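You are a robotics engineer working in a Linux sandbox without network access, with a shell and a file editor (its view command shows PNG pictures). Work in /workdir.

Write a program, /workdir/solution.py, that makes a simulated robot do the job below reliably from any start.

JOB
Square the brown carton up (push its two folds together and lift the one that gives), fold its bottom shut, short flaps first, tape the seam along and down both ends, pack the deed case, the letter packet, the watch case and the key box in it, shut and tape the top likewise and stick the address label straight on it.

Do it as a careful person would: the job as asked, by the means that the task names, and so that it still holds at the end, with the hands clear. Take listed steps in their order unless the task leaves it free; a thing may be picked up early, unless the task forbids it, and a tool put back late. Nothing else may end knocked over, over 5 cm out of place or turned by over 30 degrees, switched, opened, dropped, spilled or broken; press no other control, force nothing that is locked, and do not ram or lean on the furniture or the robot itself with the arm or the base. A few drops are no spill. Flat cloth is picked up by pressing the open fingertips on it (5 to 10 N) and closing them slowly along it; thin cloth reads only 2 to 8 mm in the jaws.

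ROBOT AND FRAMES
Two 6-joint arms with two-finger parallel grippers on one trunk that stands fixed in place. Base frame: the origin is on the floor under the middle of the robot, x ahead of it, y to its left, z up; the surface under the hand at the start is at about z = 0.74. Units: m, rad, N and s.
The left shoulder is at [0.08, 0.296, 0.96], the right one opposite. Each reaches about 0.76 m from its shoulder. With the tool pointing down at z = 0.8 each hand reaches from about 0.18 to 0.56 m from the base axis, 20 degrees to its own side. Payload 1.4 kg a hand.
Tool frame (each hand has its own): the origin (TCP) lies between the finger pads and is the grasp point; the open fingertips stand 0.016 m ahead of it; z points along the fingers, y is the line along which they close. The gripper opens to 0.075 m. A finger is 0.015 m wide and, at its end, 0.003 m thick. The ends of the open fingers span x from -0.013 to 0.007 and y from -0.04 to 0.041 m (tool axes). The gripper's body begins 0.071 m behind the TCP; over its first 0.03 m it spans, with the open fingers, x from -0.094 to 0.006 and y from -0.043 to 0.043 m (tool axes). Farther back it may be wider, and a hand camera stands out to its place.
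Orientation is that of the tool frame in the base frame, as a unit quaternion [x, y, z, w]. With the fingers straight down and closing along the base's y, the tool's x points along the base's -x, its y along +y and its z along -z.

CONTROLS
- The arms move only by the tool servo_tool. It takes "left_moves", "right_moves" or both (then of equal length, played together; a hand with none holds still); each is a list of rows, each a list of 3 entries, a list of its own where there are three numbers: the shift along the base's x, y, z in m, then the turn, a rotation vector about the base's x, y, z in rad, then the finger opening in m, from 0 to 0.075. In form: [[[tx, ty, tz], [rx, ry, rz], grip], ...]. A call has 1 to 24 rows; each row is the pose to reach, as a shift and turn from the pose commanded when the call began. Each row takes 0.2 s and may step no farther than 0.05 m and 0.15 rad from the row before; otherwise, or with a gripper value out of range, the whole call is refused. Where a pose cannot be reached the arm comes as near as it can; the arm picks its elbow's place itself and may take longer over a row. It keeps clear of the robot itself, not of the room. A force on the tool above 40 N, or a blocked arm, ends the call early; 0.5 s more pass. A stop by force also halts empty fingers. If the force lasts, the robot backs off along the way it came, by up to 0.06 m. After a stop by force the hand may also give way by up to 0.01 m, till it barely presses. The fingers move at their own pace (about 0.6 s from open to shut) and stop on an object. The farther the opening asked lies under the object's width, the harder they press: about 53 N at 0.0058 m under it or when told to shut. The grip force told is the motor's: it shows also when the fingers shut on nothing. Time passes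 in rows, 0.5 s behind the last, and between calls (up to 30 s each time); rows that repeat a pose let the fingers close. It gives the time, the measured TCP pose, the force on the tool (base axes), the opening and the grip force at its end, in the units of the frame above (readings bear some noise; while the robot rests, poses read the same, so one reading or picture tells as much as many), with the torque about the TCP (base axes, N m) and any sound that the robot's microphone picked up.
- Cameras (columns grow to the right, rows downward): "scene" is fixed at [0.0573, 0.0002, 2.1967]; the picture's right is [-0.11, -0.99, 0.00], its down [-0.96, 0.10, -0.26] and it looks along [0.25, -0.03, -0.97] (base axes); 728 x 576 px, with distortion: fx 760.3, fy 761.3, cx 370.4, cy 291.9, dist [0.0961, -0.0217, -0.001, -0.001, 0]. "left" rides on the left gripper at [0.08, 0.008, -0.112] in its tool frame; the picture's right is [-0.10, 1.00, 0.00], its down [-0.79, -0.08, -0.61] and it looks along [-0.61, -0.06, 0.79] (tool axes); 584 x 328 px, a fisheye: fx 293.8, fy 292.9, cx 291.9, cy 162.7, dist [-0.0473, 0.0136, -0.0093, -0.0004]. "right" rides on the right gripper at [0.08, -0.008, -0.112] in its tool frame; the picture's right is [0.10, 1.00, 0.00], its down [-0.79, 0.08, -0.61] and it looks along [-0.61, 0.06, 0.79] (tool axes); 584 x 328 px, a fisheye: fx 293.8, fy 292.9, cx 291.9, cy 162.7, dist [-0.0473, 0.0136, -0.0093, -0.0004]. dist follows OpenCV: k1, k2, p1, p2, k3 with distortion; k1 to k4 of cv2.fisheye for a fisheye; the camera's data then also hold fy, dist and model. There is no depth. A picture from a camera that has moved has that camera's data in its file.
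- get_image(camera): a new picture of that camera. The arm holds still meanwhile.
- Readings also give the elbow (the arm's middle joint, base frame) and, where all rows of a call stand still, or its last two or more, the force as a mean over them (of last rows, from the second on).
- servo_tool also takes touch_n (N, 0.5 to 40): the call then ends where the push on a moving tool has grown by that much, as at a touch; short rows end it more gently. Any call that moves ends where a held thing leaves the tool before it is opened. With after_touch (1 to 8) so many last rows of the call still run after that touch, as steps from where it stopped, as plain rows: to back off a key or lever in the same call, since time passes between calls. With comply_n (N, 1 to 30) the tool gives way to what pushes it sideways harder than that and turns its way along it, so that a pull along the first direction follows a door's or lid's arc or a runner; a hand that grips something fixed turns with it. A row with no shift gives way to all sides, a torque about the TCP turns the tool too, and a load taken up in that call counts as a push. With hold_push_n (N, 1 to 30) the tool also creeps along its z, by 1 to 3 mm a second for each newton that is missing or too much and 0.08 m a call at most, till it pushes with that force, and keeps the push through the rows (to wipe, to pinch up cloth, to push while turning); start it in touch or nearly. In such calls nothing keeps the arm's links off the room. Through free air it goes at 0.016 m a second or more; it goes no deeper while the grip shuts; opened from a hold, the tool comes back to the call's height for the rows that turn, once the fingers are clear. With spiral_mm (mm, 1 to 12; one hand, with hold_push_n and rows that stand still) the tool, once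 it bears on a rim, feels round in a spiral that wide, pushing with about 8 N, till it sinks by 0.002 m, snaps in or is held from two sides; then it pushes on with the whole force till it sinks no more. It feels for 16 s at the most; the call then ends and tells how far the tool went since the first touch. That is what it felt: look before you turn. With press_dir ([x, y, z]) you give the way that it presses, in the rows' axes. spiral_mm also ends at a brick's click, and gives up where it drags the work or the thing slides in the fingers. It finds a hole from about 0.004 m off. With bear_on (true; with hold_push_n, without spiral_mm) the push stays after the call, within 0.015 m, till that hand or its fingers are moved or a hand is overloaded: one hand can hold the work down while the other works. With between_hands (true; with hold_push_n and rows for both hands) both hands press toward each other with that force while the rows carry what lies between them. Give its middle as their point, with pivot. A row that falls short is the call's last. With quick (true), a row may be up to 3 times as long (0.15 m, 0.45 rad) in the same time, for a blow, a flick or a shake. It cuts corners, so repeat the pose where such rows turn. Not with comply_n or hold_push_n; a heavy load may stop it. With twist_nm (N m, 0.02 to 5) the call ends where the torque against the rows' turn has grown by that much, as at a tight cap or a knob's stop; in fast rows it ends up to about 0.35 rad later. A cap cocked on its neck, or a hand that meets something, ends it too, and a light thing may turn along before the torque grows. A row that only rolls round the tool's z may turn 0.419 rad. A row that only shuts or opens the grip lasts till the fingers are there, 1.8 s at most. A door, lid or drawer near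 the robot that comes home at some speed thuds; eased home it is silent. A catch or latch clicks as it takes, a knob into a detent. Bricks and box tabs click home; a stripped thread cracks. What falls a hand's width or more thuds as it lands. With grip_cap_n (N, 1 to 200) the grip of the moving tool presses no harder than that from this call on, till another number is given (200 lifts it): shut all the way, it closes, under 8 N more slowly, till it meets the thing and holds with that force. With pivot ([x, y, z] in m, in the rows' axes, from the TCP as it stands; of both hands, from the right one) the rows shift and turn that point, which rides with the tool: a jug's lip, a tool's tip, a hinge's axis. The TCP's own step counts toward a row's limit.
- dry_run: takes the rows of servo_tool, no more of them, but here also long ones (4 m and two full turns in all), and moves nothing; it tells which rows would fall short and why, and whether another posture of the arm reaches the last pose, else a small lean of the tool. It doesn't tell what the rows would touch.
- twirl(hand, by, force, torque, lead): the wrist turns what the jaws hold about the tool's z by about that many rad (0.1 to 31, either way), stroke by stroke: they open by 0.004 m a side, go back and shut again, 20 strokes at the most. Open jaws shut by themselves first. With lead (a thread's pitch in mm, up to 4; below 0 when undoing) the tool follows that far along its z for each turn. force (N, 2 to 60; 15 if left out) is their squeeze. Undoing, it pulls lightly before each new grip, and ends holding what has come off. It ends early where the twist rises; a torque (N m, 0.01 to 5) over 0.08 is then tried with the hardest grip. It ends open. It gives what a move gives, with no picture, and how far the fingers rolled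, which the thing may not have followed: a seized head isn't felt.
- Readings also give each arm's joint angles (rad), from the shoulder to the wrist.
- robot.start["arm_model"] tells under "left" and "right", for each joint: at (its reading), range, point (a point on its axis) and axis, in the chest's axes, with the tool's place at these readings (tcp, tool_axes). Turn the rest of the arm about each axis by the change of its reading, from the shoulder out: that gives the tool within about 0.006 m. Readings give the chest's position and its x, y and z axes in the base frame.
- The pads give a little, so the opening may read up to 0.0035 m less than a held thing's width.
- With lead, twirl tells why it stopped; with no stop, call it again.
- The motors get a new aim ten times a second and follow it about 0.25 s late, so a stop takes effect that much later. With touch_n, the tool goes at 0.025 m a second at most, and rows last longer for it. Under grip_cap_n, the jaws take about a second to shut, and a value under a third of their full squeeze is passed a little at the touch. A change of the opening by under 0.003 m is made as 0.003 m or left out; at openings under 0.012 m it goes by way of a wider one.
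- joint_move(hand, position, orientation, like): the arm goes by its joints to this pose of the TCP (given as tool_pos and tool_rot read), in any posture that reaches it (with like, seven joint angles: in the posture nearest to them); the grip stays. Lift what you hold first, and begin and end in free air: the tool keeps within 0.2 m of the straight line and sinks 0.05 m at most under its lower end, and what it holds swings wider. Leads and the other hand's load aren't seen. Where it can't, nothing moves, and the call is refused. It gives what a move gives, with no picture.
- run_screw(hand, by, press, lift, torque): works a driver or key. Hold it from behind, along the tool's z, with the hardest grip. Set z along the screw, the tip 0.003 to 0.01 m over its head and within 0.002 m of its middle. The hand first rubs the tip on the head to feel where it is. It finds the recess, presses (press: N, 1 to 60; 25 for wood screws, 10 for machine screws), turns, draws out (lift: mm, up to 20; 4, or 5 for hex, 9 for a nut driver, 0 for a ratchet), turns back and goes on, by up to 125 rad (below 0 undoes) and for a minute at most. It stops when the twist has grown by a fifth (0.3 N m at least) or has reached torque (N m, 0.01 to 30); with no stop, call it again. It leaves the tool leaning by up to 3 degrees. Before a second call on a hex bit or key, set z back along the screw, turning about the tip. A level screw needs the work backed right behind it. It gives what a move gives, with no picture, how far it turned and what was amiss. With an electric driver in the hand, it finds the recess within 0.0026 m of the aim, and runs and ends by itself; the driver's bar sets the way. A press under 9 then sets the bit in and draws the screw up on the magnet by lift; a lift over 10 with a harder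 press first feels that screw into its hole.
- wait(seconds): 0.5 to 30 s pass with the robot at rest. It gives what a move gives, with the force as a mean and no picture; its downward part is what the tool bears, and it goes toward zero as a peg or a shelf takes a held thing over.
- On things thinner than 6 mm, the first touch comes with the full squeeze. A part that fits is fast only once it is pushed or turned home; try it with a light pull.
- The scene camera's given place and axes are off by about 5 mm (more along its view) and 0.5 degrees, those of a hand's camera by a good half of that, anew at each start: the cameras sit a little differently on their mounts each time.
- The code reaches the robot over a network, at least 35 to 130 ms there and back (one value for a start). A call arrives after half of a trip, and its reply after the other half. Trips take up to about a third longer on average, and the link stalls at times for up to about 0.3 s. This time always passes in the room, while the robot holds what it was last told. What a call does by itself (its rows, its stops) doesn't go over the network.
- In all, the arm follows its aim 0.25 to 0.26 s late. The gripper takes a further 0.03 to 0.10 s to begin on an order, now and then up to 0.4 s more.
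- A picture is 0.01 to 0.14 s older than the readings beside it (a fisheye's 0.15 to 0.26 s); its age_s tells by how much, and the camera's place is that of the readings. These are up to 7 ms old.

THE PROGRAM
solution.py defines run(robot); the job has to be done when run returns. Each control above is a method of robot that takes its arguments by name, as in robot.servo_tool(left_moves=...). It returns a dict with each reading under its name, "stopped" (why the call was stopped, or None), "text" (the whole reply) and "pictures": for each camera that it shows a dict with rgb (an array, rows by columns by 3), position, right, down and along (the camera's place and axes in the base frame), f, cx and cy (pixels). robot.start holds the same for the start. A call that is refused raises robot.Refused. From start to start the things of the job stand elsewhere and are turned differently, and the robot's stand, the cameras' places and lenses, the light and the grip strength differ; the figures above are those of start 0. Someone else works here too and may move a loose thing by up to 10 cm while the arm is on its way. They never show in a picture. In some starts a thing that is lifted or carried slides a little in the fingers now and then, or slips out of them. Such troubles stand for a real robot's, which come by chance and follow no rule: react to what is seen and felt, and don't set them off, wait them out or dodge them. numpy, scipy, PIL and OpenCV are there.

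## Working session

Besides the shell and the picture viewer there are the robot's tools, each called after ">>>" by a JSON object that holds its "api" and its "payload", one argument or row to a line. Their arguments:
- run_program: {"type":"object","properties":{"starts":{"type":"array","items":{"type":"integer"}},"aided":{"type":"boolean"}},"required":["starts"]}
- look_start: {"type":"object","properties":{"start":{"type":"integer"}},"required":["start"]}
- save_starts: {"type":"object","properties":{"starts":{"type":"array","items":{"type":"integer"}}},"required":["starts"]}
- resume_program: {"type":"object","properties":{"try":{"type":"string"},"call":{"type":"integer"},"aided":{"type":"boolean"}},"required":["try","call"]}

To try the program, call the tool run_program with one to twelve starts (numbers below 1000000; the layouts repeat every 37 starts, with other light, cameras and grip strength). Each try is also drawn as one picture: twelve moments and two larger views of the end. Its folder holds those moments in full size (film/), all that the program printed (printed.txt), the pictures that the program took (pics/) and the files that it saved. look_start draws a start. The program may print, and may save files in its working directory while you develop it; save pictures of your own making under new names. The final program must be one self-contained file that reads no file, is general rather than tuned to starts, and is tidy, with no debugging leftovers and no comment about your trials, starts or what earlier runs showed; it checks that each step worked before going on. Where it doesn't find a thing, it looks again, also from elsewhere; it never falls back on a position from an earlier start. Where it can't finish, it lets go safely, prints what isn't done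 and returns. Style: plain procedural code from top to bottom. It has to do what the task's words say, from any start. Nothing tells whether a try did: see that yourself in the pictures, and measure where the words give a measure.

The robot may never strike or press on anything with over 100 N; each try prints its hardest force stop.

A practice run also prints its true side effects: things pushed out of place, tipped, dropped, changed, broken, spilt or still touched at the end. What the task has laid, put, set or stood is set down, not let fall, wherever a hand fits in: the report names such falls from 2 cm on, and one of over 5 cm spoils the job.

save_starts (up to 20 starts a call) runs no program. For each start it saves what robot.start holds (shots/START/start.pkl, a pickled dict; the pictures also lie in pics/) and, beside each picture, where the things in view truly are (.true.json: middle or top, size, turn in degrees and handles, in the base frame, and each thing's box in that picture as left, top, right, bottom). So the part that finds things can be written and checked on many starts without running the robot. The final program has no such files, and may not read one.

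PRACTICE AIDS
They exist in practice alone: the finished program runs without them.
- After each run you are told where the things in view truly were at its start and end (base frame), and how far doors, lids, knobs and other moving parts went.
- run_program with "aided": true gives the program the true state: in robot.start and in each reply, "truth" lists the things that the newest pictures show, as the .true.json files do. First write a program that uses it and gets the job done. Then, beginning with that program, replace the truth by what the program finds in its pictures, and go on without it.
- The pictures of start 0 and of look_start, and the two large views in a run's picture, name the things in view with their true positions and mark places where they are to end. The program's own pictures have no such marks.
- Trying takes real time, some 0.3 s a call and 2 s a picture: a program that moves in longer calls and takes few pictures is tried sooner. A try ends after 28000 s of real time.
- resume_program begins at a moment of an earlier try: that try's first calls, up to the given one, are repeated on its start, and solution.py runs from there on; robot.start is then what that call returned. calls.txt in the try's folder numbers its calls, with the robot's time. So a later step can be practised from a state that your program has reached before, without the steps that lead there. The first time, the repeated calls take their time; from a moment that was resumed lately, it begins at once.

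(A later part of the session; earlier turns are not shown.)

```bash
cd /workdir; cat dev/src/c_see.py dev/src/d_things.py
```

```text
# ---------------------------------------------------------------- pictures
# Colours are (log red/green, log blue/green, log green), each less the table top's.

COLOURS = {
    "table": lambda r, b, v: (np.hypot(r, b) < 0.08) & (v > -1.1),
    "card": lambda r, b, v: (r > 0.24) & (r < 0.62) & (b < -0.15) & (b > -0.52) & (b < 0.25 - r),
    "tape": lambda r, b, v: (r > 0.36) & (r < 0.95) & (b < -0.52),
    "red": lambda r, b, v: (r > 0.72) & (b < -0.06) & (b > -0.35),
    "wine": lambda r, b, v: (r > 0.6) & (b > -0.06) & (b < 0.11),
    "pink": lambda r, b, v: (r > 0.36) & (b > 0.06) & (b > 0.3 * r - 0.07) & (b < 0.7 * r) & (v > -0.6),
    "blue": lambda r, b, v: (b > 0.28) & (r < 0.25) & (r > -0.15) & (v < -0.2),
    "green": lambda r, b, v: (r < -0.04) & (b < -0.1) & (r + b < -0.2),
    "white": lambda r, b, v: (r > 0.13) & (r < 0.36) & (abs(b) < 0.14) & (v > 0.15),
    "dark": lambda r, b, v: (r > 0.1) & (r < 0.3) & (b > -0.05) & (b < 0.2) & (v < -0.25),
}


def pixel_rays(picture):
    """The direction of every pixel in the camera's axes."""
    rows, columns = np.indices(picture["rgb"].shape[:2])
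    x, y = (columns - picture["cx"]) / picture["f"], (rows - picture["cy"]) / picture["fy"]
    k = picture["dist"]
    if picture["model"] == "fisheye":
        angle = radius = np.hypot(x, y) + 1e-9
        for _ in range(10):
            angle = radius / np.polyval([*k[3::-1], 1], angle ** 2)
        return np.dstack([np.sin(angle) * x / radius, np.sin(angle) * y / radius, np.cos(angle)])
    a, b = x, y
    for _ in range(10):
        r2 = a * a + b * b
        scale = np.polyval([k[4], k[1], k[0], 1], r2)
        a, b = ((x - 2 * k[2] * a * b - k[3] * (r2 + 2 * a * a)) / scale,
                (y - k[2] * (r2 + 2 * b * b) - 2 * k[3] * a * b) / scale)
    return unit(np.dstack([a, b, np.ones_like(a)]))


def camera_pose(view, errors=None):
    """Where a picture was truly taken from, given the errors of the arm and of the camera's mount."""
    place, axes = view["given"]
    if view["camera"] == "scene":
        mount = STATE.get("scene mount", np.zeros(6)) if errors is None else errors
        return place + mount[:3], rot(mount[3:]) @ axes
    arm = ARM[view["camera"]]
    offset, shift, mount = (arm["offset"], arm["shift"], arm["mount"]) if errors is None else np.split(errors, [6, 9])
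    read, true = view["tool"], chain(view["camera"], view["joints"] + offset)
    return (true[0] + shift + true[1] @ (read[1].T @ (place - read[0]) + mount[:3]),
            true[1] @ rot(mount[3:]) @ read[1].T @ axes)


def on_level(view, rays, height):
    """Where rays meet a level plane; far away if they don't."""
    place, axes = camera_pose(view)
    rays = rays @ axes.T
    return place + rays * ((height - place[2]) / np.minimum(rays[..., 2:], -1e-3))


def view_of(camera, picture):
    if ("rays", camera) not in STATE:
        STATE["rays", camera] = pixel_rays(picture)
    view = {"camera": camera, "rays": STATE["rays", camera], "f": picture["f"],
            "given": (np.array(picture["position"], float),
                      np.column_stack([picture[name] for name in ("right", "down", "along")]))}
    if camera in HANDS:
        view.update(joints=read_joints(camera), tool=chain(camera, read_joints(camera))[:2])
    logs = np.log(cv2.GaussianBlur(picture["rgb"].astype(np.float32), (0, 0), 0.7) + 6)
    colour = np.dstack([logs[..., 0] - logs[..., 1], logs[..., 2] - logs[..., 1], logs[..., 1]])
    ground = on_level(view, view["rays"][::3, ::3], TABLE)
    sample = colour[::3, ::3][(abs(ground[..., 0] - 0.5) < 0.2) & (abs(ground[..., 1]) < 0.65)]
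    sample = sample[sample[:, 2] > 3.8]
    known = STATE["table"].get(camera)
    if known is None:
        known = np.median(sample[abs(sample[:, 0] - np.percentile(sample[:, 0], 10)) < 0.05], axis=0)
    sample = sample[np.hypot(*(sample[:, :2] - known[:2]).T) < 0.06]
    if len(sample) > 400:
        known = np.r_[np.median(sample[:, :2], axis=0), np.percentile(sample[:, 2], 65)]
    STATE["table"][camera] = known
    view["colour"] = colour - known.astype(np.float32)
    return view


def look(camera):
    return view_of(camera, STATE["robot"].get_image(camera=camera)["pictures"][camera])


def mask_of(view, *names):
    return np.any([COLOURS[name](*view["colour"].transpose(2, 0, 1)) for name in names], axis=0)


def grown(mask, pixels):
    kernel = cv2.getStructuringElement(cv2.MORPH_ELLIPSE, (2 * abs(pixels) + 1,) * 2)
    return (cv2.dilate if pixels > 0 else cv2.erode)(mask.astype(np.uint8), kernel) > 0


def share_of(view, colour, middle, axes, half):
    """How much of the bare or covered card in a rectangle has a colour."""
    place, turn = camera_pose(view)
    eye, rays = (place - middle) @ axes, view["rays"] @ (turn.T @ axes)
    length = -eye[2] / (rays[..., 2:] + 1e-9)
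    inside = (abs(eye[:2] + rays[..., :2] * length) < half).all(-1) & (length[..., 0] > 0)
    return mask_of(view, colour)[inside].sum() / max(mask_of(view, colour, "card")[inside].sum(), 0.3 * inside.sum(), 1)


def within_table(points):
    """How far points lie inside the table's edges."""
    low, high = STATE["table edges"]
    return np.minimum(points[..., :2] - low, high - points[..., :2]).min(-1)


def blobs(view, mask, height, join=2, overhang=0.01):
    """The patches of a mask that lie over the table, largest first: (area, points at that height, mask)."""
    ground = on_level(view, view["rays"], height)
    mask = mask & (within_table(ground) > -overhang)
    area = abs(np.cross(np.gradient(ground, axis=0), np.gradient(ground, axis=1))[..., 2])
    count, labels = cv2.connectedComponents(grown(mask, join).astype(np.uint8))
    areas = np.bincount(labels[mask], area[mask], count)
    patches = [(areas[i], mask & (labels == i)) for i in np.argsort(-areas)[:6] if i and areas[i] > 5e-5]
    return [(size, ground[patch], patch) for size, patch in patches]


def outline(view, inside, outside=None, level=0.13, measure=None):
    """Rays along the border between two masks, placed between the pixels by the colour's change."""
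    outside = mask_of(view, "table") if outside is None else outside
    measure = (np.hypot(view["colour"][..., 0], view["colour"][..., 1]) if measure is None else measure) - level
    border = grown(inside, 3) & grown(outside, 3)
    found = []
    for down, right in ((1, 0), (0, 1)):
        height, width = border.shape[0] - down, border.shape[1] - right
        a, b = measure[:height, :width], measure[down:, right:]
        at = border[:height, :width] & border[down:, right:] & (a * b < 0)
        share = (a[at] / (a[at] - b[at]))[:, None]
        found.append(view["rays"][:height, :width][at] * (1 - share) + view["rays"][down:, right:][at] * share)
    found = unit(np.vstack(found))
    return found[::len(found) // 500 + 1]


def rim_edges(rays, corners):
    """For each ray, the two corners (in camera axes) of the nearest edge of a convex body's outline."""
    first, second = np.nonzero(~np.eye(len(corners), dtype=bool))
    normals = unit(np.cross(corners[first], corners[second]) + 1e-15)
    rim = np.flatnonzero((normals @ corners.T).max(1) < 1e-9)
    nearest = rim[(rays @ normals[rim].T).argmax(1)]
    return first[nearest], second[nearest]


def fit_outlines(outlines, model, start, spread, tolerances=(16, 8, 4, 2, 1.2, 1.2)):
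    """Adjusts numbers till convex bodies match outlines (view, rays). model(numbers) gives for each outline
    the camera's pose and the body's corners. Returns the numbers, each outline's misses in pixels
    and how unsure each number is."""
    def seen(numbers):
        return [(corners - pose[0]) @ pose[1] for pose, corners in model(numbers)]

    def misses(numbers, edges):
        return [view["f"] * (rays * unit(np.cross(corners[i], corners[j]))).sum(1)
                for (view, rays), corners, (i, j) in zip(outlines, seen(numbers), edges)]

    numbers, spread = np.array(start, float), np.asarray(spread, float)
    for tolerance in np.repeat(tolerances, 2):
        edges = [rim_edges(rays, corners) for (_, rays), corners in zip(outlines, seen(numbers))]
        miss = np.concatenate(misses(numbers, edges))
        slopes = np.column_stack([(np.concatenate(misses(numbers + 1e-5 * e, edges)) - miss) * 1e5
                                  for e in np.eye(len(numbers))])
        weighted = slopes.T * (0.1 / (tolerance ** 2 + miss ** 2) / (1 + (miss / tolerance / 2) ** 2))
        doubt = np.linalg.inv(weighted @ slopes + np.diag(spread ** -2))
        numbers = numbers - doubt @ (weighted @ miss + (numbers - start) / spread ** 2)
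    edges = [rim_edges(rays, corners) for (_, rays), corners in zip(outlines, seen(numbers))]
    return numbers, misses(numbers, edges), np.sqrt(doubt.diagonal())


def placed(corners, spot):
    """A body's corners when it stands on the table at a spot (x, y, turn)."""
    return corners @ yawed(spot[2]).T + [spot[0], spot[1], TABLE]


def fit_on_table(outlines, bodies, starts, spread=(0.05, 0.05, 0.6)):
    """The best spot of a thing, one body an outline, and the share of the outlines that it explains."""
    cameras = [camera_pose(view) for view, _ in outlines]
    fits = [fit_outlines(outlines, lambda spot: [(c, placed(b, spot)) for c, b in zip(cameras, bodies)], start, spread)
            for start in starts]
    return max(((spot, (abs(np.concatenate(miss)) < 1.5).mean()) for spot, miss, _ in fits), key=lambda fit: fit[1])


def viewing_pose(hand, eyes, target, twist=0.0, raised=0.2):
    """A free pose with the hand's camera at one of the eyes and the target clear of the fingers, or None."""
    s = SIDE[hand]
    mount = axes_from([-0.61, -0.06 * s, 0.79], np.array([-0.1 * s, 1, 0]))
    beside = balls_now(other_hand(hand))
    for eye in np.array(eyes, float):
        choices = []
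        for roll in np.arange(0, 2 * np.pi, 0.15):
            axes = axes_from(target - eye, unit([0.3, 0.5, 0.1])) @ yawed(roll) @ rot([-raised, 0, 0]) @ mount.T
            pose = (eye - axes @ [0.08, 0.008 * s, -0.112], axes)
            if reach_margin(hand, pose) > 0.12:
                choices.append((abs(joints_for(hand, pose)[5] - twist), roll, pose))
        for _, _, pose in sorted(choices):
            if gaps(hand, pose, beside, opening=OPEN).min() > 0.025:
                return pose
    return None


def look_from(hand, eyes, target, **options):
    pose = viewing_pose(hand, eyes, np.asarray(target, float), **options)
    if pose is None:
        return None
    travel({hand: pose})
    pause()
    return look(hand)


# ---------------------------------------------------------------- the things on the table

def both_ends(points):
    return np.array([(s * x, y, z) for s in (-1, 1) for x, y, z in points])


def lying(angle):
    """The corners of the carton that lies on its front wall, its end walls risen by an angle.
    x runs along the tube from that wall's middle, y toward the left fold."""
    over, up, card = 0.16 * np.cos(angle), 0.16 * np.sin(angle), 0.004 * np.sin(angle)
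    return both_ends([(0.13, 0.118 + card, 0.0003), (0.13, 0.118 + card, 0.0069), (0.13, 0.12 + card - over, 0.0071 + up),
                      (0.13, -0.117 - card - over, 0.0071 + up), (0.13, -0.117 - card - over, 0.0005 + up),
                      (0.13, -0.12 - card, 0.0003)])


# The flat carton's flaps differ in length, so each side also has a finer shape of its own.
FLAT = lying(0.035)
FLAT_LEFT = both_ends([(0.1306, 0.1184, 0.0003), (0.1306, 0.1184, 0.0033), (0.1264, 0.1184, 0.0069),
                       (0.1306, -0.3, 0.0003), (0.1306, -0.3, 0.0033), (0.1264, -0.3, 0.0222)])
FLAT_RIGHT = both_ends([(0.1306, -0.2772, 0.0127), (0.1306, -0.2772, 0.0095), (0.1264, -0.2772, 0.0061),
                        (0.1306, 0.2, 0.0127), (0.1306, 0.2, 0.0095), (0.1264, 0.2, -0.0114)])
GOODS = {"deed case": ((0.16, 0.036, 0.036), "wine"), "letter packet": ((0.112, 0.054, 0.024), "pink"),
         "watch case": ((0.075, 0.052, 0.032), "blue"), "key box": ((0.07, 0.045, 0.026), "green")}
FEEDER = np.array([0.12, 0.118, 0.075])


def standing(size):
    return box_corners(np.array(size) / 2) + [0, 0, size[2] / 2]


LABEL = np.array([0.114, 0.076])
ROLL = np.array([(0.033 + 0.055 * np.cos(a), 0.007 + 0.055 * np.sin(a), z) for a in np.arange(20) * np.pi / 10 for z in (0.008, 0.057)])
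HANDLE = standing([0.128, 0.022, 0.03]) + [-0.088, -0.017, 0.014]


def box_round(body, spot):
    return placed((body.max(0) + body.min(0)) / 2, spot), yawed(spot[2]), np.ptp(body, axis=0) / 2


def note(name, spot, *bodies):
    """Remembers where a thing stands, and the boxes round its bodies that the arms keep off."""
    THINGS[name] = {"spot": np.array(spot, float), "body": bodies[0], "boxes": [box_round(body, spot) for body in bodies]}


def spot_of(name):
    return THINGS[name]["spot"].copy()


def rectangle_round(points):
    """Middle, direction of the long side, length and width of the least rectangle round points."""
    (x, y), (a, b), degrees = cv2.minAreaRect((points[:, :2] * 1000).astype(np.float32))
    return np.array([x / 1000, y / 1000, wrap(np.radians(degrees + (a < b) * 90), np.pi)]), max(a, b) / 1000, min(a, b) / 1000


def flat_outline(view):
    patches = blobs(view, grown(mask_of(view, "card"), -1), TABLE + 0.01, join=4)
    if not patches or patches[0][0] < 0.01:
        return None, np.zeros((0, 3))
    return patches[0][1], outline(view, grown(patches[0][2], 1), level=0.2)


def find_lying_carton(view):
    """Notes the carton that is not yet squared, and tells by what angle its end walls have risen."""
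    points, rays = flat_outline(view)
    if len(rays) < 80:
        raise Trouble("the carton is not to be found")
    (x, y, turn), _, _ = rectangle_round(points)
    starts = [[*(yawed(t) @ [0, 0.08, 0] + [x, y, 0])[:2], t] for t in (wrap(turn + np.pi / 2, np.pi), 0.0)]
    fits = {angle: fit_on_table([(view, rays)], [lying(angle)], starts) for angle in (0.035, 0.2, 0.35, 0.5, 0.65)}
    angle = max(fits, key=lambda angle: fits[angle][1] + 0.1 * (angle < 0.1))
    if fits[angle][1] < 0.45:
        raise Trouble("the carton is not to be made out")
    note("carton", fits[angle][0], lying(angle))
    return angle


def tube(height, angle=np.pi / 2):
    """The corners of the upright carton whose end walls stand at an angle to its long walls."""
    return standing([0.166, 0.246, height]) @ [[np.sin(angle), -np.cos(angle), 0], Y, Z]


def near(view, rays, point, radius):
    """Which rays pass within a radius of a point."""
    place, axes = camera_pose(view)
    way = (point - place) @ axes
    return (np.linalg.norm(np.cross(rays, way), axis=-1) < radius) & (rays @ way > 0)


def find_carton(body, cameras=("scene",), views=(), angles=()):
    """Fits the squared carton to new pictures and notes it. With angles, body is a function of the
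    walls' angle, and the one that fits is returned."""
    spot, shape = THINGS["carton"]["spot"], body if angles else lambda angle: body
    middle = placed(shape(np.pi / 2).mean(0), spot)
    outlines, starts = [], [spot]
    for view in [*views, *map(look, cameras)]:
        card = grown(grown(mask_of(view, "card"), -2), 2) & near(view, view["rays"], middle, 0.29)
        rays = outline(view, card, level=0.2)
        if len(rays) > 30:
            outlines.append((view, rays))
            if view["camera"] == "scene":
                starts.append(spot + (np.median(on_level(view, view["rays"][card], middle[2]), axis=0) - middle))
    if not outlines:
        return None
    poses = [camera_pose(view) for view, _ in outlines]
    fits = [fit_outlines(outlines, lambda n: [(pose, placed(shape(n[3]), n)) for pose in poses], [*start, angle],
                         [0.02, 0.02, 0.2, 0.2]) for start in starts for angle in angles or [np.pi / 2]]
    shares = [(abs(np.concatenate(fit[1])) < 2).mean() for fit in fits]
    numbers, _, doubt = fits[np.round(shares, 1).argmax()]
    STATE["fit"] = max(shares), doubt, [len(rays) for _, rays in outlines]
    if max(shares) < 0.5 or (doubt[:3] > [0.003, 0.003, 0.03]).any():
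        return None
    note("carton", numbers[:3], shape(numbers[3]))
    return numbers[3]


def locate_carton(body, angles=(), free=HANDS):
    """Finds the squared carton; if need be with the free hands out of the way, or through their cameras."""
    found = find_carton(body, angles=angles)
    if found is None:
        park(free)
        found = find_carton(body, angles=angles)
    if found is None:
        middle = placed(0.08 * Z, THINGS["carton"]["spot"])
        views = [look_from(hand, [(x, 0.3 * SIDE[hand], 1.1) for x in (0.3, 0.25, 0.35)], middle) for hand in free]
        found = find_carton(body, views=[view for view in views if view], angles=angles)
    if found is None:
        raise Trouble("the carton is not to be seen as it should stand")
    return found


def expect_carton():
    """Makes sure that the carton has not been moved while the hands came to it."""
    before = THINGS["carton"]
    find_carton(before["body"])
    if apart(spot_of("carton"), before["spot"]) > 0.018:
        raise Trouble("the carton has been moved")
    THINGS["carton"] = before


def top_of(height):
    """The middle and the axes of the upright carton at a height."""
    spot = THINGS["carton"]["spot"]
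    return placed(height * Z, spot), yawed(wrap(spot[2], np.pi))


def good_outline(view, name):
    """The outline of one of the goods in a view, with a first guess at its spot; None if it does not show."""
    size, colour = GOODS[name]
    own = mask_of(view, colour)
    for _, points, patch in blobs(view, own & grown(grown(own, -1), 3), TABLE + size[2], join=3 if view["camera"] == "scene" else 6):
        spot, length, width = rectangle_round(points)
        if 0.55 * size[0] < length < size[0] + 0.07 and 0.6 * size[2] < width < size[1] + 0.06:
            if colour == "pink":
                patch = ~grown(mask_of(view, "table"), 2) & near(view, view["rays"], points.mean(0), 0.065)
            return (view, outline(view, grown(patch, 1), level=0.1 if colour == "pink" else 0.14)), spot
    return None


def find_good(name, views):
    """Notes one of the goods that lies flat or, after a fall, on its side or end."""
    found = [seen for seen in (good_outline(view, name) for view in views) if seen and len(seen[0][1]) > 30]
    if not found:
        return False
    starts, fits = [found[0][1] + [0, 0, turn] for turn in (0, 0.8, 1.57, -0.8)], []
    for order in ([0, 1, 2], [0, 2, 1], [1, 2, 0]):
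        body = standing(np.array(GOODS[name][0])[order])
        spot, share = fit_on_table([seen for seen, _ in found], [body] * len(found), starts, (0.02, 0.02, 0.6))
        fits.append((share - 0.2 * (np.ptp(body[:, 2]) != size_of(name)[2]), spot, body))
    share, spot, body = max(fits, key=lambda fit: fit[0])
    STATE["fit"] = share
    if share < (0.42 if name == "letter packet" else 0.6):
        return False
    note(name, spot, body)
    STATE["size", name] = np.ptp(body, axis=0)
    return True


def size_of(name):
    """Length, width and height of one of the goods as it was last seen to rest."""
    return STATE.get(("size", name), GOODS[name][0])


def note_gun(spot):
    note("gun", spot, ROLL, HANDLE, standing([0.07, 0.05, 0.06]) + [0.12, -0.037, 0])


def gun_outlines(view):
    """The outlines of the tape gun's roll and handle in a view, with a first guess at its spot."""
    red, tape = grown(mask_of(view, "red"), -1), mask_of(view, "tape")
    for _, hub, disc in blobs(view, red, TABLE + 0.055, join=1):
        if tape[grown(disc, 7) & ~grown(disc, 4)].mean() < 0.4:
            continue
        hub = hub.mean(0)
        for _, grip, patch in blobs(view, red & near(view, view["rays"], hub, 0.21), TABLE + 0.045, join=1, overhang=0.2):
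            grip = grip.mean(0)
            if 0.08 < np.linalg.norm(hub - grip) < 0.17:
                turn = np.arctan2(hub[1] - grip[1], hub[0] - grip[0]) - 0.195
                spot = np.r_[(hub - yawed(turn) @ ROLL.mean(0))[:2], turn]
                roll = grown(tape, -1) & near(view, view["rays"], placed(ROLL.mean(0), spot), 0.07)
                redness, blueness, light = cv2.split(view["colour"])
                behind = (redness < 0.45) & (blueness > -0.25) & (light > -0.7)
                return [(view, outline(view, grown(roll, 1), behind, 0.38, -blueness)),
                        (view, outline(view, grown(patch, 1), behind, 0.58, redness))], spot
    return None


def find_gun(views):
    found = [seen for seen in map(gun_outlines, views) if seen and min(len(rays) for _, rays in seen[0]) > 15]
    if not found:
        return False
    spot, share = fit_on_table([one for both, _ in found for one in both], [ROLL, HANDLE] * len(found), [found[0][1]], (0.02, 0.02, 0.2))
    STATE["fit"] = share
    if share > 0.5:
        note_gun(spot)
    return share > 0.5


def label_outline(view):
    pale = (view["colour"][..., 2] > 0.15) & (view["colour"][..., 0] > 0.1) & (abs(view["colour"][..., 1]) < 0.17)
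    dark = mask_of(view, "dark")
    for _, points, patch in blobs(view, pale & grown(grown(pale, -1), 2), TABLE + FEEDER[2], join=2):
        spot, length, width = rectangle_round(points)
        whole = cv2.fillConvexPoly(np.zeros(patch.shape, np.uint8), cv2.convexHull(cv2.findNonZero(patch.astype(np.uint8))), 1) > 0
        if abs(length - 0.114) < 0.02 and abs(width - 0.076) < 0.015 and dark[grown(whole, 5) & ~grown(whole, 2)].mean() > 0.25:
            light = np.where(grown(whole, -1), 9, np.exp(view["colour"][..., 2]))
            level = (np.percentile(np.exp(view["colour"][patch, 2]), 75) + np.where(grown(dark, 3), np.median(light[dark]), 1)) / 2
            return (view, outline(view, whole, ~whole, level, np.minimum(light, 2 * level))), spot
    return None


def find_label(views):
    found = [seen for seen in map(label_outline, views) if seen]
    if not found:
        return False
    body = standing([*LABEL, 0.0002]) + FEEDER * Z
    spot, share = fit_on_table([seen for seen, _ in found], [body] * len(found), [found[0][1]], (0.02, 0.02, 0.2))
    STATE["fit"] = share
    if share > 0.6:
        note("feeder", spot, standing(FEEDER) + 0.026 * X, body)
    return share > 0.6


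def find(name, views):
    return find_good(name, views) if name in GOODS else {"gun": find_gun, "feeder": find_label}[name](views)


def locate(name, free=HANDS):
    """Looks for a thing from above, then with the free hands out of the way, then through their cameras."""
    if find(name, [look("scene")]):
        return
    park(free)
    if find(name, [look("scene")]):
        return
    places = [(x, y * SIDE[hand]) for hand in free for x, y in ((0.3, 0.5), (0.45, 0.55), (0.65, 0.4), (0.65, 0.15), (0.35, 0.25))]
    if name in THINGS:
        places = [placed(-0.05 * X * (name == "gun"), spot_of(name))[:2]] + sorted(places, key=lambda place: -place[1] * spot_of(name)[1])
    for x, y in places:
        hand, target = HANDS[int(y < 0)], np.array([x, y, TABLE])
        view = hand in free and look_from(hand, [(out, y, 1.07) for out in (0.8 * x, 0.4, 0.33)], target, raised=0.05)
        if view and find(name, [view]):
            return
    raise Trouble("the %s is not to be found" % name)


def expect(hand, name):
    """Has a close look at a thing, notes it anew and makes sure that it has not been moved."""
    pause()
    before = spot_of(name)
    if not find(name, [look(hand)]) and not find(name, [look("scene")]):
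        raise Trouble("the %s is gone" % name)
    spot = THINGS[name]["spot"]
    spot[2] = before[2] + wrap(spot[2] - before[2], 2 * np.pi if name == "gun" else np.pi)
    if apart(spot, before) > 0.025:
        raise Trouble("the %s has been moved" % name)


def find_table(view):
    ground = on_level(view, view["rays"][grown(mask_of(view, "table"), -3)], TABLE)
    STATE["table edges"] = np.percentile(ground[within_table(ground) > 0, :2], [0.2, 99.8], axis=0) + [[-0.008], [0.008]]


def find_poster(view):
    """Notes the board with the instructions, which leans back from its foot."""
    behind = on_level(view, view["rays"], TABLE)[..., 0] > 0.5
    for area, points, _ in blobs(view, grown(mask_of(view, "white"), -1) & behind, TABLE, join=1)[:1]:
        if area > 0.03:
            ys = np.linspace(*np.percentile(points[:, 1], [0.5, 99.5]), 40)
            xs = np.array([points[abs(points[:, 1] - y) < 0.006, 0].min(initial=2) for y in ys])
            slope, x = siegelslopes(xs, ys)
            y = np.percentile(ys[abs(xs - x - slope * ys) < 0.008], [0, 100]).mean()
            foot = np.array([x + slope * y, y, -np.arctan(slope)])
            axes = yawed(foot[2]) @ rot(0.6 * Y)
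            board = placed(0 * Z, foot) + axes @ [0.025, 0, 0.15], axes, np.array([0.03, 0.23, 0.17])
            THINGS["poster"] = {"spot": foot, "boxes": [board]}


def mount_by_fingers(views):
    """How far a hand's camera sits off its given place, by where the open fingertips show in all its views."""
    corners = np.array([[0.0048, -0.0387, 0.016], [0.0048, 0.0387, 0.016]])
    light = np.max([view["colour"][..., 2] for view in views], axis=0)
    tool, (place, axes) = views[0]["tool"], views[0]["given"]
    eye, rays = (place - tool[0]) @ tool[1], views[0]["rays"] @ (axes.T @ tool[1])
    points, seen = eye + rays * (TIP[2] - eye[2]) / np.maximum(rays[..., 2:], 0.01), []
    for corner in corners:
        window = (abs(points - corner) < 0.018).all(-1)
        finger = points[window & (light < np.percentile(light[window], 60) - 0.3)]
        if len(finger) < 20:
            raise Trouble("the fingers do not show")
        seen.append(finger[finger[:, 0] > finger[:, 0].max() - 0.0012].mean(0))
    return corners.mean(0) - eye - (np.mean(seen, axis=0) - eye) * np.ptp(corners[:, 1]) / (seen[1] - seen[0])[1]


def calibrate():
    """Learns the errors of the joints' readings and of the cameras' mounts from views of the flat carton."""
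    set_opening(HANDS, OPEN)
    park()
    find_lying_carton(look("scene"))
    views = []
    for hand in HANDS:
        s = SIDE[hand]
        for eye, twist in (((0.3, 0.3, 1.05), 0), ((0.45, 0.25, 1.0), 1.2), ((0.5, 0.08, 1.0), 1.5), ((0.36, 0.02, 1.0), 0),
                           ((0.24, 0.05, 0.98), -1.3), ((0.3, 0.2, 1.12), -1.3), ((0.22, 0.25, 0.98), 0)):
            middle = placed(np.array([0, -0.08, 0]), THINGS["carton"]["spot"])
            eye = np.array(eye) * [1, s, 1]
            views.append(look_from(hand, [eye, eye + 0.04 * Z, eye + [-0.04, 0.04 * s, 0.04]], middle, twist=twist * s))
        park([hand])
    views.append(look("scene"))
    outlines = [(view, flat_outline(view)[1]) for view in views if view]
    outlines = [(view, rays) for view, rays in outlines if len(rays) > 50]
    bodies = [FLAT] * len(outlines)
    parts = {"scene": slice(3, 9), "left": slice(9, 24), "right": slice(24, 39)}
    arm_spread = [0.011, 0.009, 0.009, 0.02, 0.03, 0.011] + [0.002] * 3 + [0.0007] * 3 + [0.004] * 3
    spread = [0.05, 0.05, 0.1] + [0.005] * 3 + [0.007] * 3 + arm_spread * 2
    start = np.r_[THINGS["carton"]["spot"], np.zeros(36)]
    for hand in HANDS:
        own = [view for view in views if view and view["camera"] == hand]
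        if len(own) < 5:
            raise Trouble("there is no room to view the carton")
        start[parts[hand]][9:12] = mount_by_fingers(own)

    def model(numbers):
        return [(camera_pose(view, numbers[parts[view["camera"]]]), placed(body, numbers))
                for (view, _), body in zip(outlines, bodies)]

    numbers = fit_outlines(outlines, model, start, spread)[0]
    sides = []
    for view, rays in outlines:
        place, axes = camera_pose(view, numbers[parts[view["camera"]]])
        ways = rays @ axes.T
        ground = place + ways * (TABLE + 0.006 - place[2]) / np.minimum(ways[:, 2:], -1e-3)
        x, y, _ = ((ground - placed(np.zeros(3), numbers)) @ yawed(numbers[2])).T
        sides += [((view, rays[side & (abs(x) > 0.06)]), body) for side, body in ((y > -0.03, FLAT_LEFT), (y < -0.13, FLAT_RIGHT))]
    outlines, bodies = zip(*[side for side in sides if len(side[0][1]) > 5])
    numbers, misses, _ = fit_outlines(outlines, model, start, spread)
    good = [view["camera"] for (view, _), miss in zip(outlines, misses) if (abs(miss) < 1.5).mean() > 0.7]
    if min(good.count(hand) for hand in HANDS) < 9:
        raise Trouble("the views of the carton do not agree")
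    STATE["scene mount"] = numbers[parts["scene"]]
    for hand in HANDS:
        ARM[hand].update(zip(("offset", "shift", "mount"), np.split(numbers[parts[hand]], [6, 9])))
        ARM[hand]["aim"] = true_pose(hand)
    note("carton", numbers[:3], FLAT)


def survey():
    park()
    view = look("scene")
    find_table(view)
    find_poster(view)
    find_lying_carton(view)
    for name in [name for name in (*GOODS, "gun", "feeder") if not find(name, [view])]:
        locate(name)
```

```bash
cd /workdir; cat dev/src/e_carton.py dev/src/f_flaps.py
```

```text
# ---------------------------------------------------------------- squaring and turning the carton

HALF = np.array([0.051, 0.123, 0.083])
SLACK = 0.75
ONE_END_SHUT, BOTH_ENDS_SHUT = 0.1836, 0.1052


def folds_held(spot, force, angle=0.035, lean=0.7, gap=0.0, above=0.0):
    """Both hands' shut fingers in the folds, when the end walls have risen by an angle."""
    axes, wall = yawed(spot[2]), np.array([0, -np.cos(angle), np.sin(angle)])
    points = {"left": (0.12 + gap) * Y, "right": 0.161 * wall - (0.118 + gap) * Y}
    pushes = {"left": -(force * np.cos(angle) + np.sin(angle)) * Y, "right": -force * wall + np.sin(angle) * Y}
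    leans = {"left": -np.interp(angle, [0.9, 1.5], [0.25, 0.6]), "right": lean}
    return {hand: tip_pose(placed(points[hand] + (0.0025 + above + ARM[hand]["felt"]) * Z, spot),
                           axes @ rot(leans[hand] * X) @ DOWN, axes @ pushes[hand]) for hand in HANDS}


def raise_walls():
    """Pushes the lying carton's folds together and lifts the right one till the end walls stand upright."""
    spot = spot_of("carton")
    set_opening(HANDS, 0)
    travel(folds_held(spot, 0, gap=0.016, above=0.05))
    expect_carton()
    risen = find_carton(lying, ("scene", "right"), angles=(0.035, 0.3, 0.6))
    risen, spot = risen if risen and risen > 0.08 else 0.035, spot_of("carton")
    feel_table(folds_held(spot, 0, 0, gap=0.016, above=-0.0015))
    move(together([folds_held(spot, 0, risen, gap=0.016, above=0.005), folds_held(spot, 0, risen, gap=0.005)]), 0.006)
    angles = np.r_[[risen] * 6, np.linspace(risen, risen + 0.165, 5)[1:], np.linspace(risen + 0.165, np.pi / 2, 16)[1:]]
    forces = np.interp(angles + 2 * risen, [0.27, 0.36, 0.67], [16, 12, 6]) * np.minimum(1, np.arange(1, 26) / 6)
    play(together([folds_held(spot, force, angle) for force, angle in zip(forces, angles)]))
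    move({"left": [folds_held(spot, 0, np.pi / 2, gap=gap, above=above)["left"][:2]
                   for gap, above in ((0.013, 0.006), (0.025, 0.06), (0.07, 0.14))]}, 0.02)
    if not find_carton(lying(np.pi / 2)) or apart(spot_of("carton"), spot) > 0.025:
        raise Trouble("the carton's walls have not risen")


def rearing(start, end, up, depth=0.035):
    """The left jaws on the back wall's bottom flap, while the carton sags and rears up on its far end from spot to spot."""
    share = np.interp(up, [0.5, np.pi / 2], [0, 1])
    wall = yawed(np.interp(up, [0, 0.5], [0, SLACK - np.pi / 2])) @ X
    foot = (1 - share) * placed(0.131 * X, start) + share * placed(-0.083 * wall, end) + 0.02 * np.sin(np.pi * share ** 2) * Z
    carton, flap = (yawed(start[2] + share * (end[2] - start[2])) @ rot([0, a - np.pi / 2, 0]) for a in (up, max(up, 0.6)))
    edge = foot + carton @ (0.16 * wall + [0.003, 0, 0.262])
    return on_flap("left", (edge - flap @ [0.08, 0, 0.08], flap), X, tilt=0.7, reach=0.08 - depth, aside=0.015 - 0.6 * start[1])


def stand_up():
    """Takes the carton by a flap, while the right hand still holds its walls up, and stands it bottom up."""
    start, end = spot_of("carton"), np.array([0.4, -0.03, 0.6])
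    set_opening(["left"], 0.06)
    travel({"left": rearing(start, end, 0, -0.025)})
    move({"left": [rearing(start, end, 0)]}, 0.015)
    set_opening(["left"], 0.03)
    leaving = [folds_held(start, 0, 1.5 - 4 * gap, 0.7 - 2 * gap, gap, 0.6 * gap)["right"] for gap in (0.005, 0.05)]
    move({"right": leaving + [tip_pose(placed(np.array([0, -0.3, 0.2]), start), rot(-0.4 * Y) @ rot(0.5 * X) @ DOWN)],
          "left": [rearing(start, end, up) for up in (0.03, 0.2, 0.45)]}, 0.02, jaws={"left": 0})
    pinch(["left"])
    move({"left": [rearing(start, end, up) for up in np.linspace(0.6, np.pi / 2, 10)]}, 0.015, 0.08)
    set_opening(["left"], 0.05)
    move({"left": [shifted(rearing(start, end, np.pi / 2, -0.03), 0.04 * Y)]})
    note("carton", end, tube(0.262, SLACK))


def locate_slack_carton():
    """Finds the upright carton that is not yet square, and tells the angle between its walls."""
    return locate_carton(lambda angle: tube(0.262, angle), (0.6, 1.0))


def dragging(hand, start, end, point, tilt):
    """Poses in which the fingertips press on a point of a thing and draw it from one spot to another."""
    middle, way = placed(point, (start + end) / 2), placed(point, end) - placed(point, start)
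    heading = heading_of(hand, middle) - (start[2] + end[2]) / 2

    def at(spot, above, push=(0, 0, 0)):
        tip = placed(point + (above + 0.007 * np.sin(tilt)) * Z, spot)
        return tip_pose(tip, yawed(spot[2] + heading) @ rot([0, -tilt, 0]) @ DOWN, push)

    pull = 2 * way / (np.linalg.norm(way) + 0.01) - 6 * Z
    return ([at(start, 0.05), at(start, 0.004), at(start, 0, -6 * Z)] + [at(spot, 0, pull) for spot in np.linspace(start, end, 4)]
            + [at(end, 0, -6 * Z), at(end, 0.004), at(end, 0.05)])


def drag(ways):
    set_opening(ways, 0.03)
    travel({hand: way[0] for hand, way in ways.items()})
    move(ways, 0.012, 0.08)


def slide_flat(goal):
    """Draws the lying carton to a spot."""
    points = {"left": np.array([0, 0.06, 0.007]), "right": np.array([0, -0.17, 0.01])}
    for _ in range(4):
        park()
        risen, start = find_lying_carton(look("scene")), spot_of("carton")
        if apart(start, goal) < (0.017 if risen < 0.3 else 0.04):
            return
        drag({hand: max((dragging(hand, start, goal, points[hand] + x * X, tilt) for tilt in (0, 0.3, 0.55) for x in (-0.04, 0.04)),
                        key=lambda way: min(0.02, room(hand, way, 0.03))) for hand in HANDS})
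    raise Trouble("the flat carton did not slide")


def open_carton():
    slide_flat(STATE["opening spot"])
    raise_walls()
    stand_up()
    locate_slack_carton()


def fingertip_way(hand, frames, half, stance):
    """A hand's poses as it comes to a wall, bears on it through some frames (middle, axes) and leaves it."""
    s, (lean, tilt, roll) = SIDE[hand], stance
    tool = rot([0, -tilt, 0]) @ rot([-s * lean, 0, 0]) @ DOWN @ yawed(-s * roll)

    def at(frame, force, gap=0.0, above=0.0):
        out = s * frame[1][:, 1]
        return tip_pose(frame[0] + out * (half + 0.003 + gap) + above * Z, frame[1] @ tool, -force * out)

    first, last = frames[0], frames[-1]
    return ([at(first, 0, 0.03, 0.04), at(first, 0, 0.015), at(first, 0), at(first, 3)] + [at(frame, 7) for frame in frames]
            + [at(last, 0), at(last, 0, 0.015), at(last, 0, 0.03, 0.04)])


def fingertip_ways(frames, half):
    """The roomiest ways for both hands' shut fingers to take the carton by two opposite walls through some frames."""
    stances = list(itertools.product((0.55, 0.8), (0.1, 0.5, 0.85, 1.2), (-0.5, 0.1))) + [(0.8, t, 0.8) for t in (0.1, 0.5, 0.85, 1.2)]
    ways = {hand: [fingertip_way(hand, frames, half, stance) for stance in stances] for hand in HANDS}
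    rooms = {hand: [room(hand, way[::2] + way[-1:], 0) for way in ways[hand]] for hand in HANDS}
    return {hand: ways[hand][np.argmax(rooms[hand])] for hand in HANDS}, min(map(max, rooms.values()))


def carry_carton(frames, half, end, body):
    ways, _ = fingertip_ways(frames, half)
    set_opening(HANDS, 0)
    travel({hand: ways[hand][0] for hand in HANDS})
    expect_carton()
    move(ways, 0.01, 0.07)
    note("carton", end, body)
    locate_carton(body)


def tipping(start, end, heights, toward):
    """Frames for a quarter turn of the carton away from the robot. Its middle has these heights before and after,
    and it is held so far toward the robot that its own weight turns it too."""
    def at(share, above):
        spot, angle = start + (end - start) * share, share * np.pi / 2
        up = heights[0] * np.cos(angle) + (heights[1] + toward) * np.sin(angle) + above
        return placed(np.array([-toward * np.cos(angle), 0, up]), spot), yawed(spot[2]) @ rot([0, 0.85 * angle, 0])

    return [at(0, 0)] + [at(share, 0.025) for share in np.linspace(0, 1, 7)] + [at(1, 0)]


def turning(start, end, height):
    """Frames for sliding the upright carton from one spot to another, and half its size between the hands."""
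    quarters = round((start[2] + end[2]) / np.pi)
    return ([(placed(height * Z, spot), yawed(spot[2] - quarters * np.pi / 2)) for spot in np.linspace(start, end, 7)],
            HALF[1 + quarters % 2])


def turn_to(goal, height):
    """Slides and turns the shut carton to a spot, stroke by stroke."""
    locate_carton(tube(height))
    for _ in range(7):
        start = spot_of("carton")
        rest = goal[2] - start[2]
        if abs(rest) < 0.1 and np.linalg.norm(goal[:2] - start[:2]) < 0.02:
            return
        stroke = 1.05 - wrap(np.sign(rest) * start[2] + 0.25, np.pi / 2)
        end = goal if abs(rest) < stroke else np.array([STATE["turning x"], goal[1], start[2] + np.sign(rest) * stroke])
        carry_carton(*turning(start, end, height - 0.025), end, tube(height))
    raise Trouble("the carton did not turn")


def tape_on_end(x, z):
    """Whether the right hand's camera sees tape at this place of the end wall on its side."""
    middle, axes = top_of(z)
    target = middle + axes @ [x, -HALF[1], 0]
    view = look_from("right", [target + [back, -0.16, up] for up in (0.13, 0.18, 0.23) for back in (0, -0.05, -0.1)], target)
    return bool(view) and share_of(view, "tape", target, axes @ rot([np.pi / 2, 0, 0]), 0.012) > 0.5


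def tip_once(before, after, heights, toward, tape):
    """Gives the carton a quarter turn, from one body to another, after which its tape has to show at a place."""
    locate_carton(before)
    start = spot_of("carton")
    start[2] = wrap(start[2], np.pi)
    carry_carton(tipping(start, STATE["work spot"], heights, toward), HALF[1], STATE["work spot"], after)
    if not tape_on_end(*tape):
        raise Trouble("the carton did not tip over")


def turn_over():
    upright, on_its_side = tube(ONE_END_SHUT), standing([ONE_END_SHUT, 0.246, 0.166]) - 0.0392 * X
    persist(tip_once, upright, on_its_side, (0.131, 0.083), 0.05, (0.03, 0.083))
    persist(tip_once, on_its_side, upright, (0.083, 0.0526), 0.033, (0, 0.023))


# ---------------------------------------------------------------- folding the flaps
# A rim is (middle, axes) of the carton's upper opening: x across it, away from the robot, y along it, z up.
# A flap is named by the direction in which its wall faces.

CARD = 0.0032


def on_flap(hand, rim, side, fold=0.0, lean=0.0, tilt=0.3, opening=CARD, force=0.0, reach=0.05, aside=0.015):
    """The outer finger's tip on the outer face of a flap that is folded in by an angle. The tool leans
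    outward across the hinge, and is tilted along it toward its camera's side."""
    camera = -X if side[1] else SIDE[hand] * Y
    along, face = Z * np.cos(fold) - side * np.sin(fold), side * np.cos(fold) + Z * np.sin(fold)
    point = side * [0.08, 0.12, 0] - 0.004 * abs(side[1]) * Z + aside * camera + reach * along + CARD * face
    leaning = rot(lean * np.cross(Z, side))
    axes = leaning @ axes_from(-Z * np.cos(tilt) - camera * np.sin(tilt), camera)
    return tip_pose(rim[0] + rim[1] @ (point - leaning @ side * opening / 2), rim[1] @ axes, rim[1] @ face * -force)


def astride_short_flaps(rim, angle, **options):
    """Both hands astride the short flaps, when the end walls stand at an angle to the long walls."""
    axes = rim[1] @ yawed(angle - np.pi / 2)
    return {hand: on_flap(hand, (rim[0] + 0.12 * s * (rim[1] - axes)[:, 1], axes), s * Y, **options)
            for hand, s in SIDE.items()}


def on_far_flap(rim, fold, aside=0.093, tilt=1.3):
    """The right jaws round the far long flap, from its end."""
    return on_flap("right", rim, X, fold, -fold, tilt, aside=aside)


def against_near_flap(rim, fold, opening, force=0.0, gap=0.0):
    """The side of the left hand's farther fingertip on the near long flap."""
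    pose = on_flap("left", rim, -X, fold, 0.1 + 0.13 * fold, 1.0, -opening, force, 0.062, 0.02)
    return shifted(pose, 0.004 * Z - rim[1] @ X * (gap + 0.005 * np.cos(fold)), pose[2])


def astride_seam(rim, along, push, above=0.0):
    """The left fingertips on the shut flaps, one on either side of the seam."""
    return tip_pose(rim[0] + rim[1] @ [0, along, above + 0.002], rim[1] @ axes_from(-Z * 0.54 - Y * 0.84, Y), rim[1] @ push)


def braced(hand, poses):
    """One hand's poses, while the other hand stays and pushes back as hard."""
    other = other_hand(hand)
    stay = shifted(ARM[other]["aim"], 0, *ARM[other]["aim"][2:])
    return {hand: poses, other: [shifted(stay, 0, stay[2] * Z - pose[2] * [1, 1, 0]) for pose in poses]}


def lag_of(hand):
    """How far the point that bears on the work stays behind its aim, in the direction of its push."""
    aim, true = ARM[hand]["aim"], true_pose(hand)
    return (aim[0] - true[0] + (aim[1] - true[1]) @ ARM[hand]["point"]) @ unit(aim[2])


def push_flap(hand, pose_at, stages, force):
    """Pushes a flap through stages (fold, opening), harder where the finger lags. Tells the force that it took."""
    for start, end in zip(stages, stages[1:]):
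        steps = np.linspace(start, end, 2 + int(10 * (end[0] - start[0])))[1:]
        play(braced(hand, [pose_at(*step, force) for step in steps]), {hand: end[1]})
        while end != stages[-1] and lag_of(hand) > 0.004:
            force += 0.5 + 150 * lag_of(hand)
            if force > 20:
                raise Trouble("a flap does not fold")
            play(braced(hand, [pose_at(*end, force)]))
    return force


def fold_short_flap(hand, rim, end, aside):
    """Bends the flap in between the jaws, opens them and pushes it on with the outer finger."""
    def pose_at(fold, opening, force):
        return on_flap(hand, rim, SIDE[hand] * Y, fold, np.interp(fold, [0.3, 0.75, 1.57, 2, 3.1], [-0.3, 0, 0.2, 0, -0.25]),
                       np.interp(fold, [0.3, 1.1], [0.3, 0.1]), opening, force + np.interp(fold, [2.5, 3.1], [0, 2]),
                       np.interp(fold, [0.3, 0.6, 1.3, 2.4], [0.05, 0.064, 0.064, 0.042]), aside)

    move({hand: [on_flap(hand, rim, SIDE[hand] * Y, fold, -fold, aside=aside) for fold in np.linspace(0, 0.3, 4)]}, 0.015)
    push_flap(hand, pose_at, [(0.3, 0.014), (0.6, 0.03), (0.9, 0.04), (end, 0.04)], 4.5)


def fold_short_flaps(rim):
    """The right flap is creased far enough to stay down; the left one is held till the far long flap traps it."""
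    fold_short_flap("right", rim, 3.15, 0.015)
    pause(2)
    play(braced("right", [on_flap("right", rim, -Y, fold, 0.3 - 0.17 * fold, 0.1, 0.04, 0, 0.045) for fold in np.linspace(3, 0.5, 10)]))
    move({"right": [on_flap("right", rim, -Y, 0, 0.3, 0.3, 0.04, reach=0.1),
                    shifted(on_flap("right", rim, -Y, 0, 0.5, 0.3, 0.04, reach=0.08), -0.08 * Y)],
          "left": [on_flap("left", rim, Y)]})
    travel({"right": on_far_flap(rim, 0, 0.145, 1.15)})
    move({"right": [on_far_flap(rim, 0)]}, 0.012)
    pinch(["right"])
    set_opening(["left"], 0.014)
    fold_short_flap("left", rim, 1.65, 0.045)
    play({"right": [on_far_flap(rim, fold) for fold in np.linspace(0, 0.75, 9)]})
    move({"left": [on_flap("left", rim, Y, 1.2, 0.3, 0.1, 0.04, 0, 0.065, 0.045),
                   shifted(on_flap("left", rim, Y, 0, 0.5, 0.2, 0.04, reach=0.07, aside=0.04), 0.08 * Y)]})


def fold_long_flaps(rim):
    """Folds the near flap against the hold on the far one, then that one too. The left hand ends holding both down."""
    folds = [fold for fold in np.arange(0.85, 1.36, 0.05) if reach_margin("right", on_far_flap(rim, fold)) > 0.02] or [0.75]
    play({"right": [on_far_flap(rim, fold) for fold in np.linspace(0.75, folds[-1], 6)]})
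    set_opening(["left"], 0)
    travel({"left": against_near_flap(rim, 0, 0, gap=0.04)})
    move({"left": [against_near_flap(rim, 0, 0)]}, 0.01)
    ARM["right"]["point"] = TIP + 0.1 * Z
    force = push_flap("left", partial(against_near_flap, rim), [(0, 0), (0.3, 0.013), (0.55, 0.025)], 6)
    play({"right": [shifted(on_far_flap(rim, fold), 0, ARM["right"]["aim"][2]) for fold in np.linspace(folds[-1], 0.7, 6)]})
    force = push_flap("left", partial(against_near_flap, rim), [(0.55, 0.025), (0.9, 0.04), (1.57, OPEN)], force)
    carry_nothing("right")
    pushing = [shifted(pose, 0.004 * Z, pose[2]) for t in np.linspace(0, 1, 12)
               for pose in [on_flap("right", rim, X, 0.5 + 1.07 * t, 0, 1.0, 0.05, force * t, 0.06, 0.05)]]
    move({"right": [on_far_flap(rim, 0.55), pushing[0]]}, 0.01, jaws={"right": 0.05})
    play(braced("right", pushing))
    STATE["holding push"] = -(2 * force + 2) * Z
    move({"left": [shifted(against_near_flap(rim, 1.57, OPEN), up * Z) for up in (0, 0.02)],
          "right": [shifted(pushing[-1], 0, -1.7 * force * Z)]}, 0.01)
    move({"left": [astride_seam(rim, 0.1, 0 * Z, 0.025)]}, 0.015, jaws={"left": 0.05})
    move({"left": [astride_seam(rim, 0.1, 0 * Z), astride_seam(rim, 0.1, -force * Z)]}, 0.01)
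    move({"right": [shifted(pushing[-1], by) for by in (0.01 * Z, 0.05 * Z - 0.08 * Y)],
          "left": [astride_seam(rim, 0.1, STATE["holding push"])]}, 0.01)


def pinch(hands):
    set_opening(hands, 0)
    if not all(0.0012 < opening_of(hand) < 0.008 for hand in hands):
        raise Trouble("a flap is not between the fingers")


def take_short_flaps(height, angle):
    rim = top_of(height)
    set_opening(HANDS, 0.05)
    travel(astride_short_flaps(rim, angle, reach=0.1, tilt=0.5))
    expect_carton()
    move(together([astride_short_flaps(rim, angle)]), 0.015)
    pinch(HANDS)


def bring_square(height, angle):
    """Takes the carton by its short flaps to the work spot, and its walls a little past square and back."""
    take_short_flaps(height, angle)
    start, end = spot_of("carton"), STATE["work spot"]
    stages = [*np.linspace([*start[:2], wrap(start[2], np.pi), angle], [*end, 1.57 + 0.25 * (1.57 - angle)], 6),
              [*end, 1.57 + 0.08 * (1.57 - angle)]]
    move(together([astride_short_flaps((placed(height * Z, stage), yawed(stage[2])), stage[3]) for stage in stages]), 0.01, 0.06)
    note("carton", end, tube(height + 0.08))


def square_up():
    persist(open_carton)
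    persist(lambda: bring_square(0.182, locate_slack_carton()))


def shut(height):
    """Folds the flaps of the carton that is held by the short ones, and keeps the left hand on them."""
    rim = top_of(height - CARD / 2)
    fold_short_flaps(rim)
    fold_long_flaps(rim)


def shut_top():
    persist(lambda: bring_square(BOTH_ENDS_SHUT - CARD / 2, locate_carton(tube(ONE_END_SHUT))))
    shut(BOTH_ENDS_SHUT)
```

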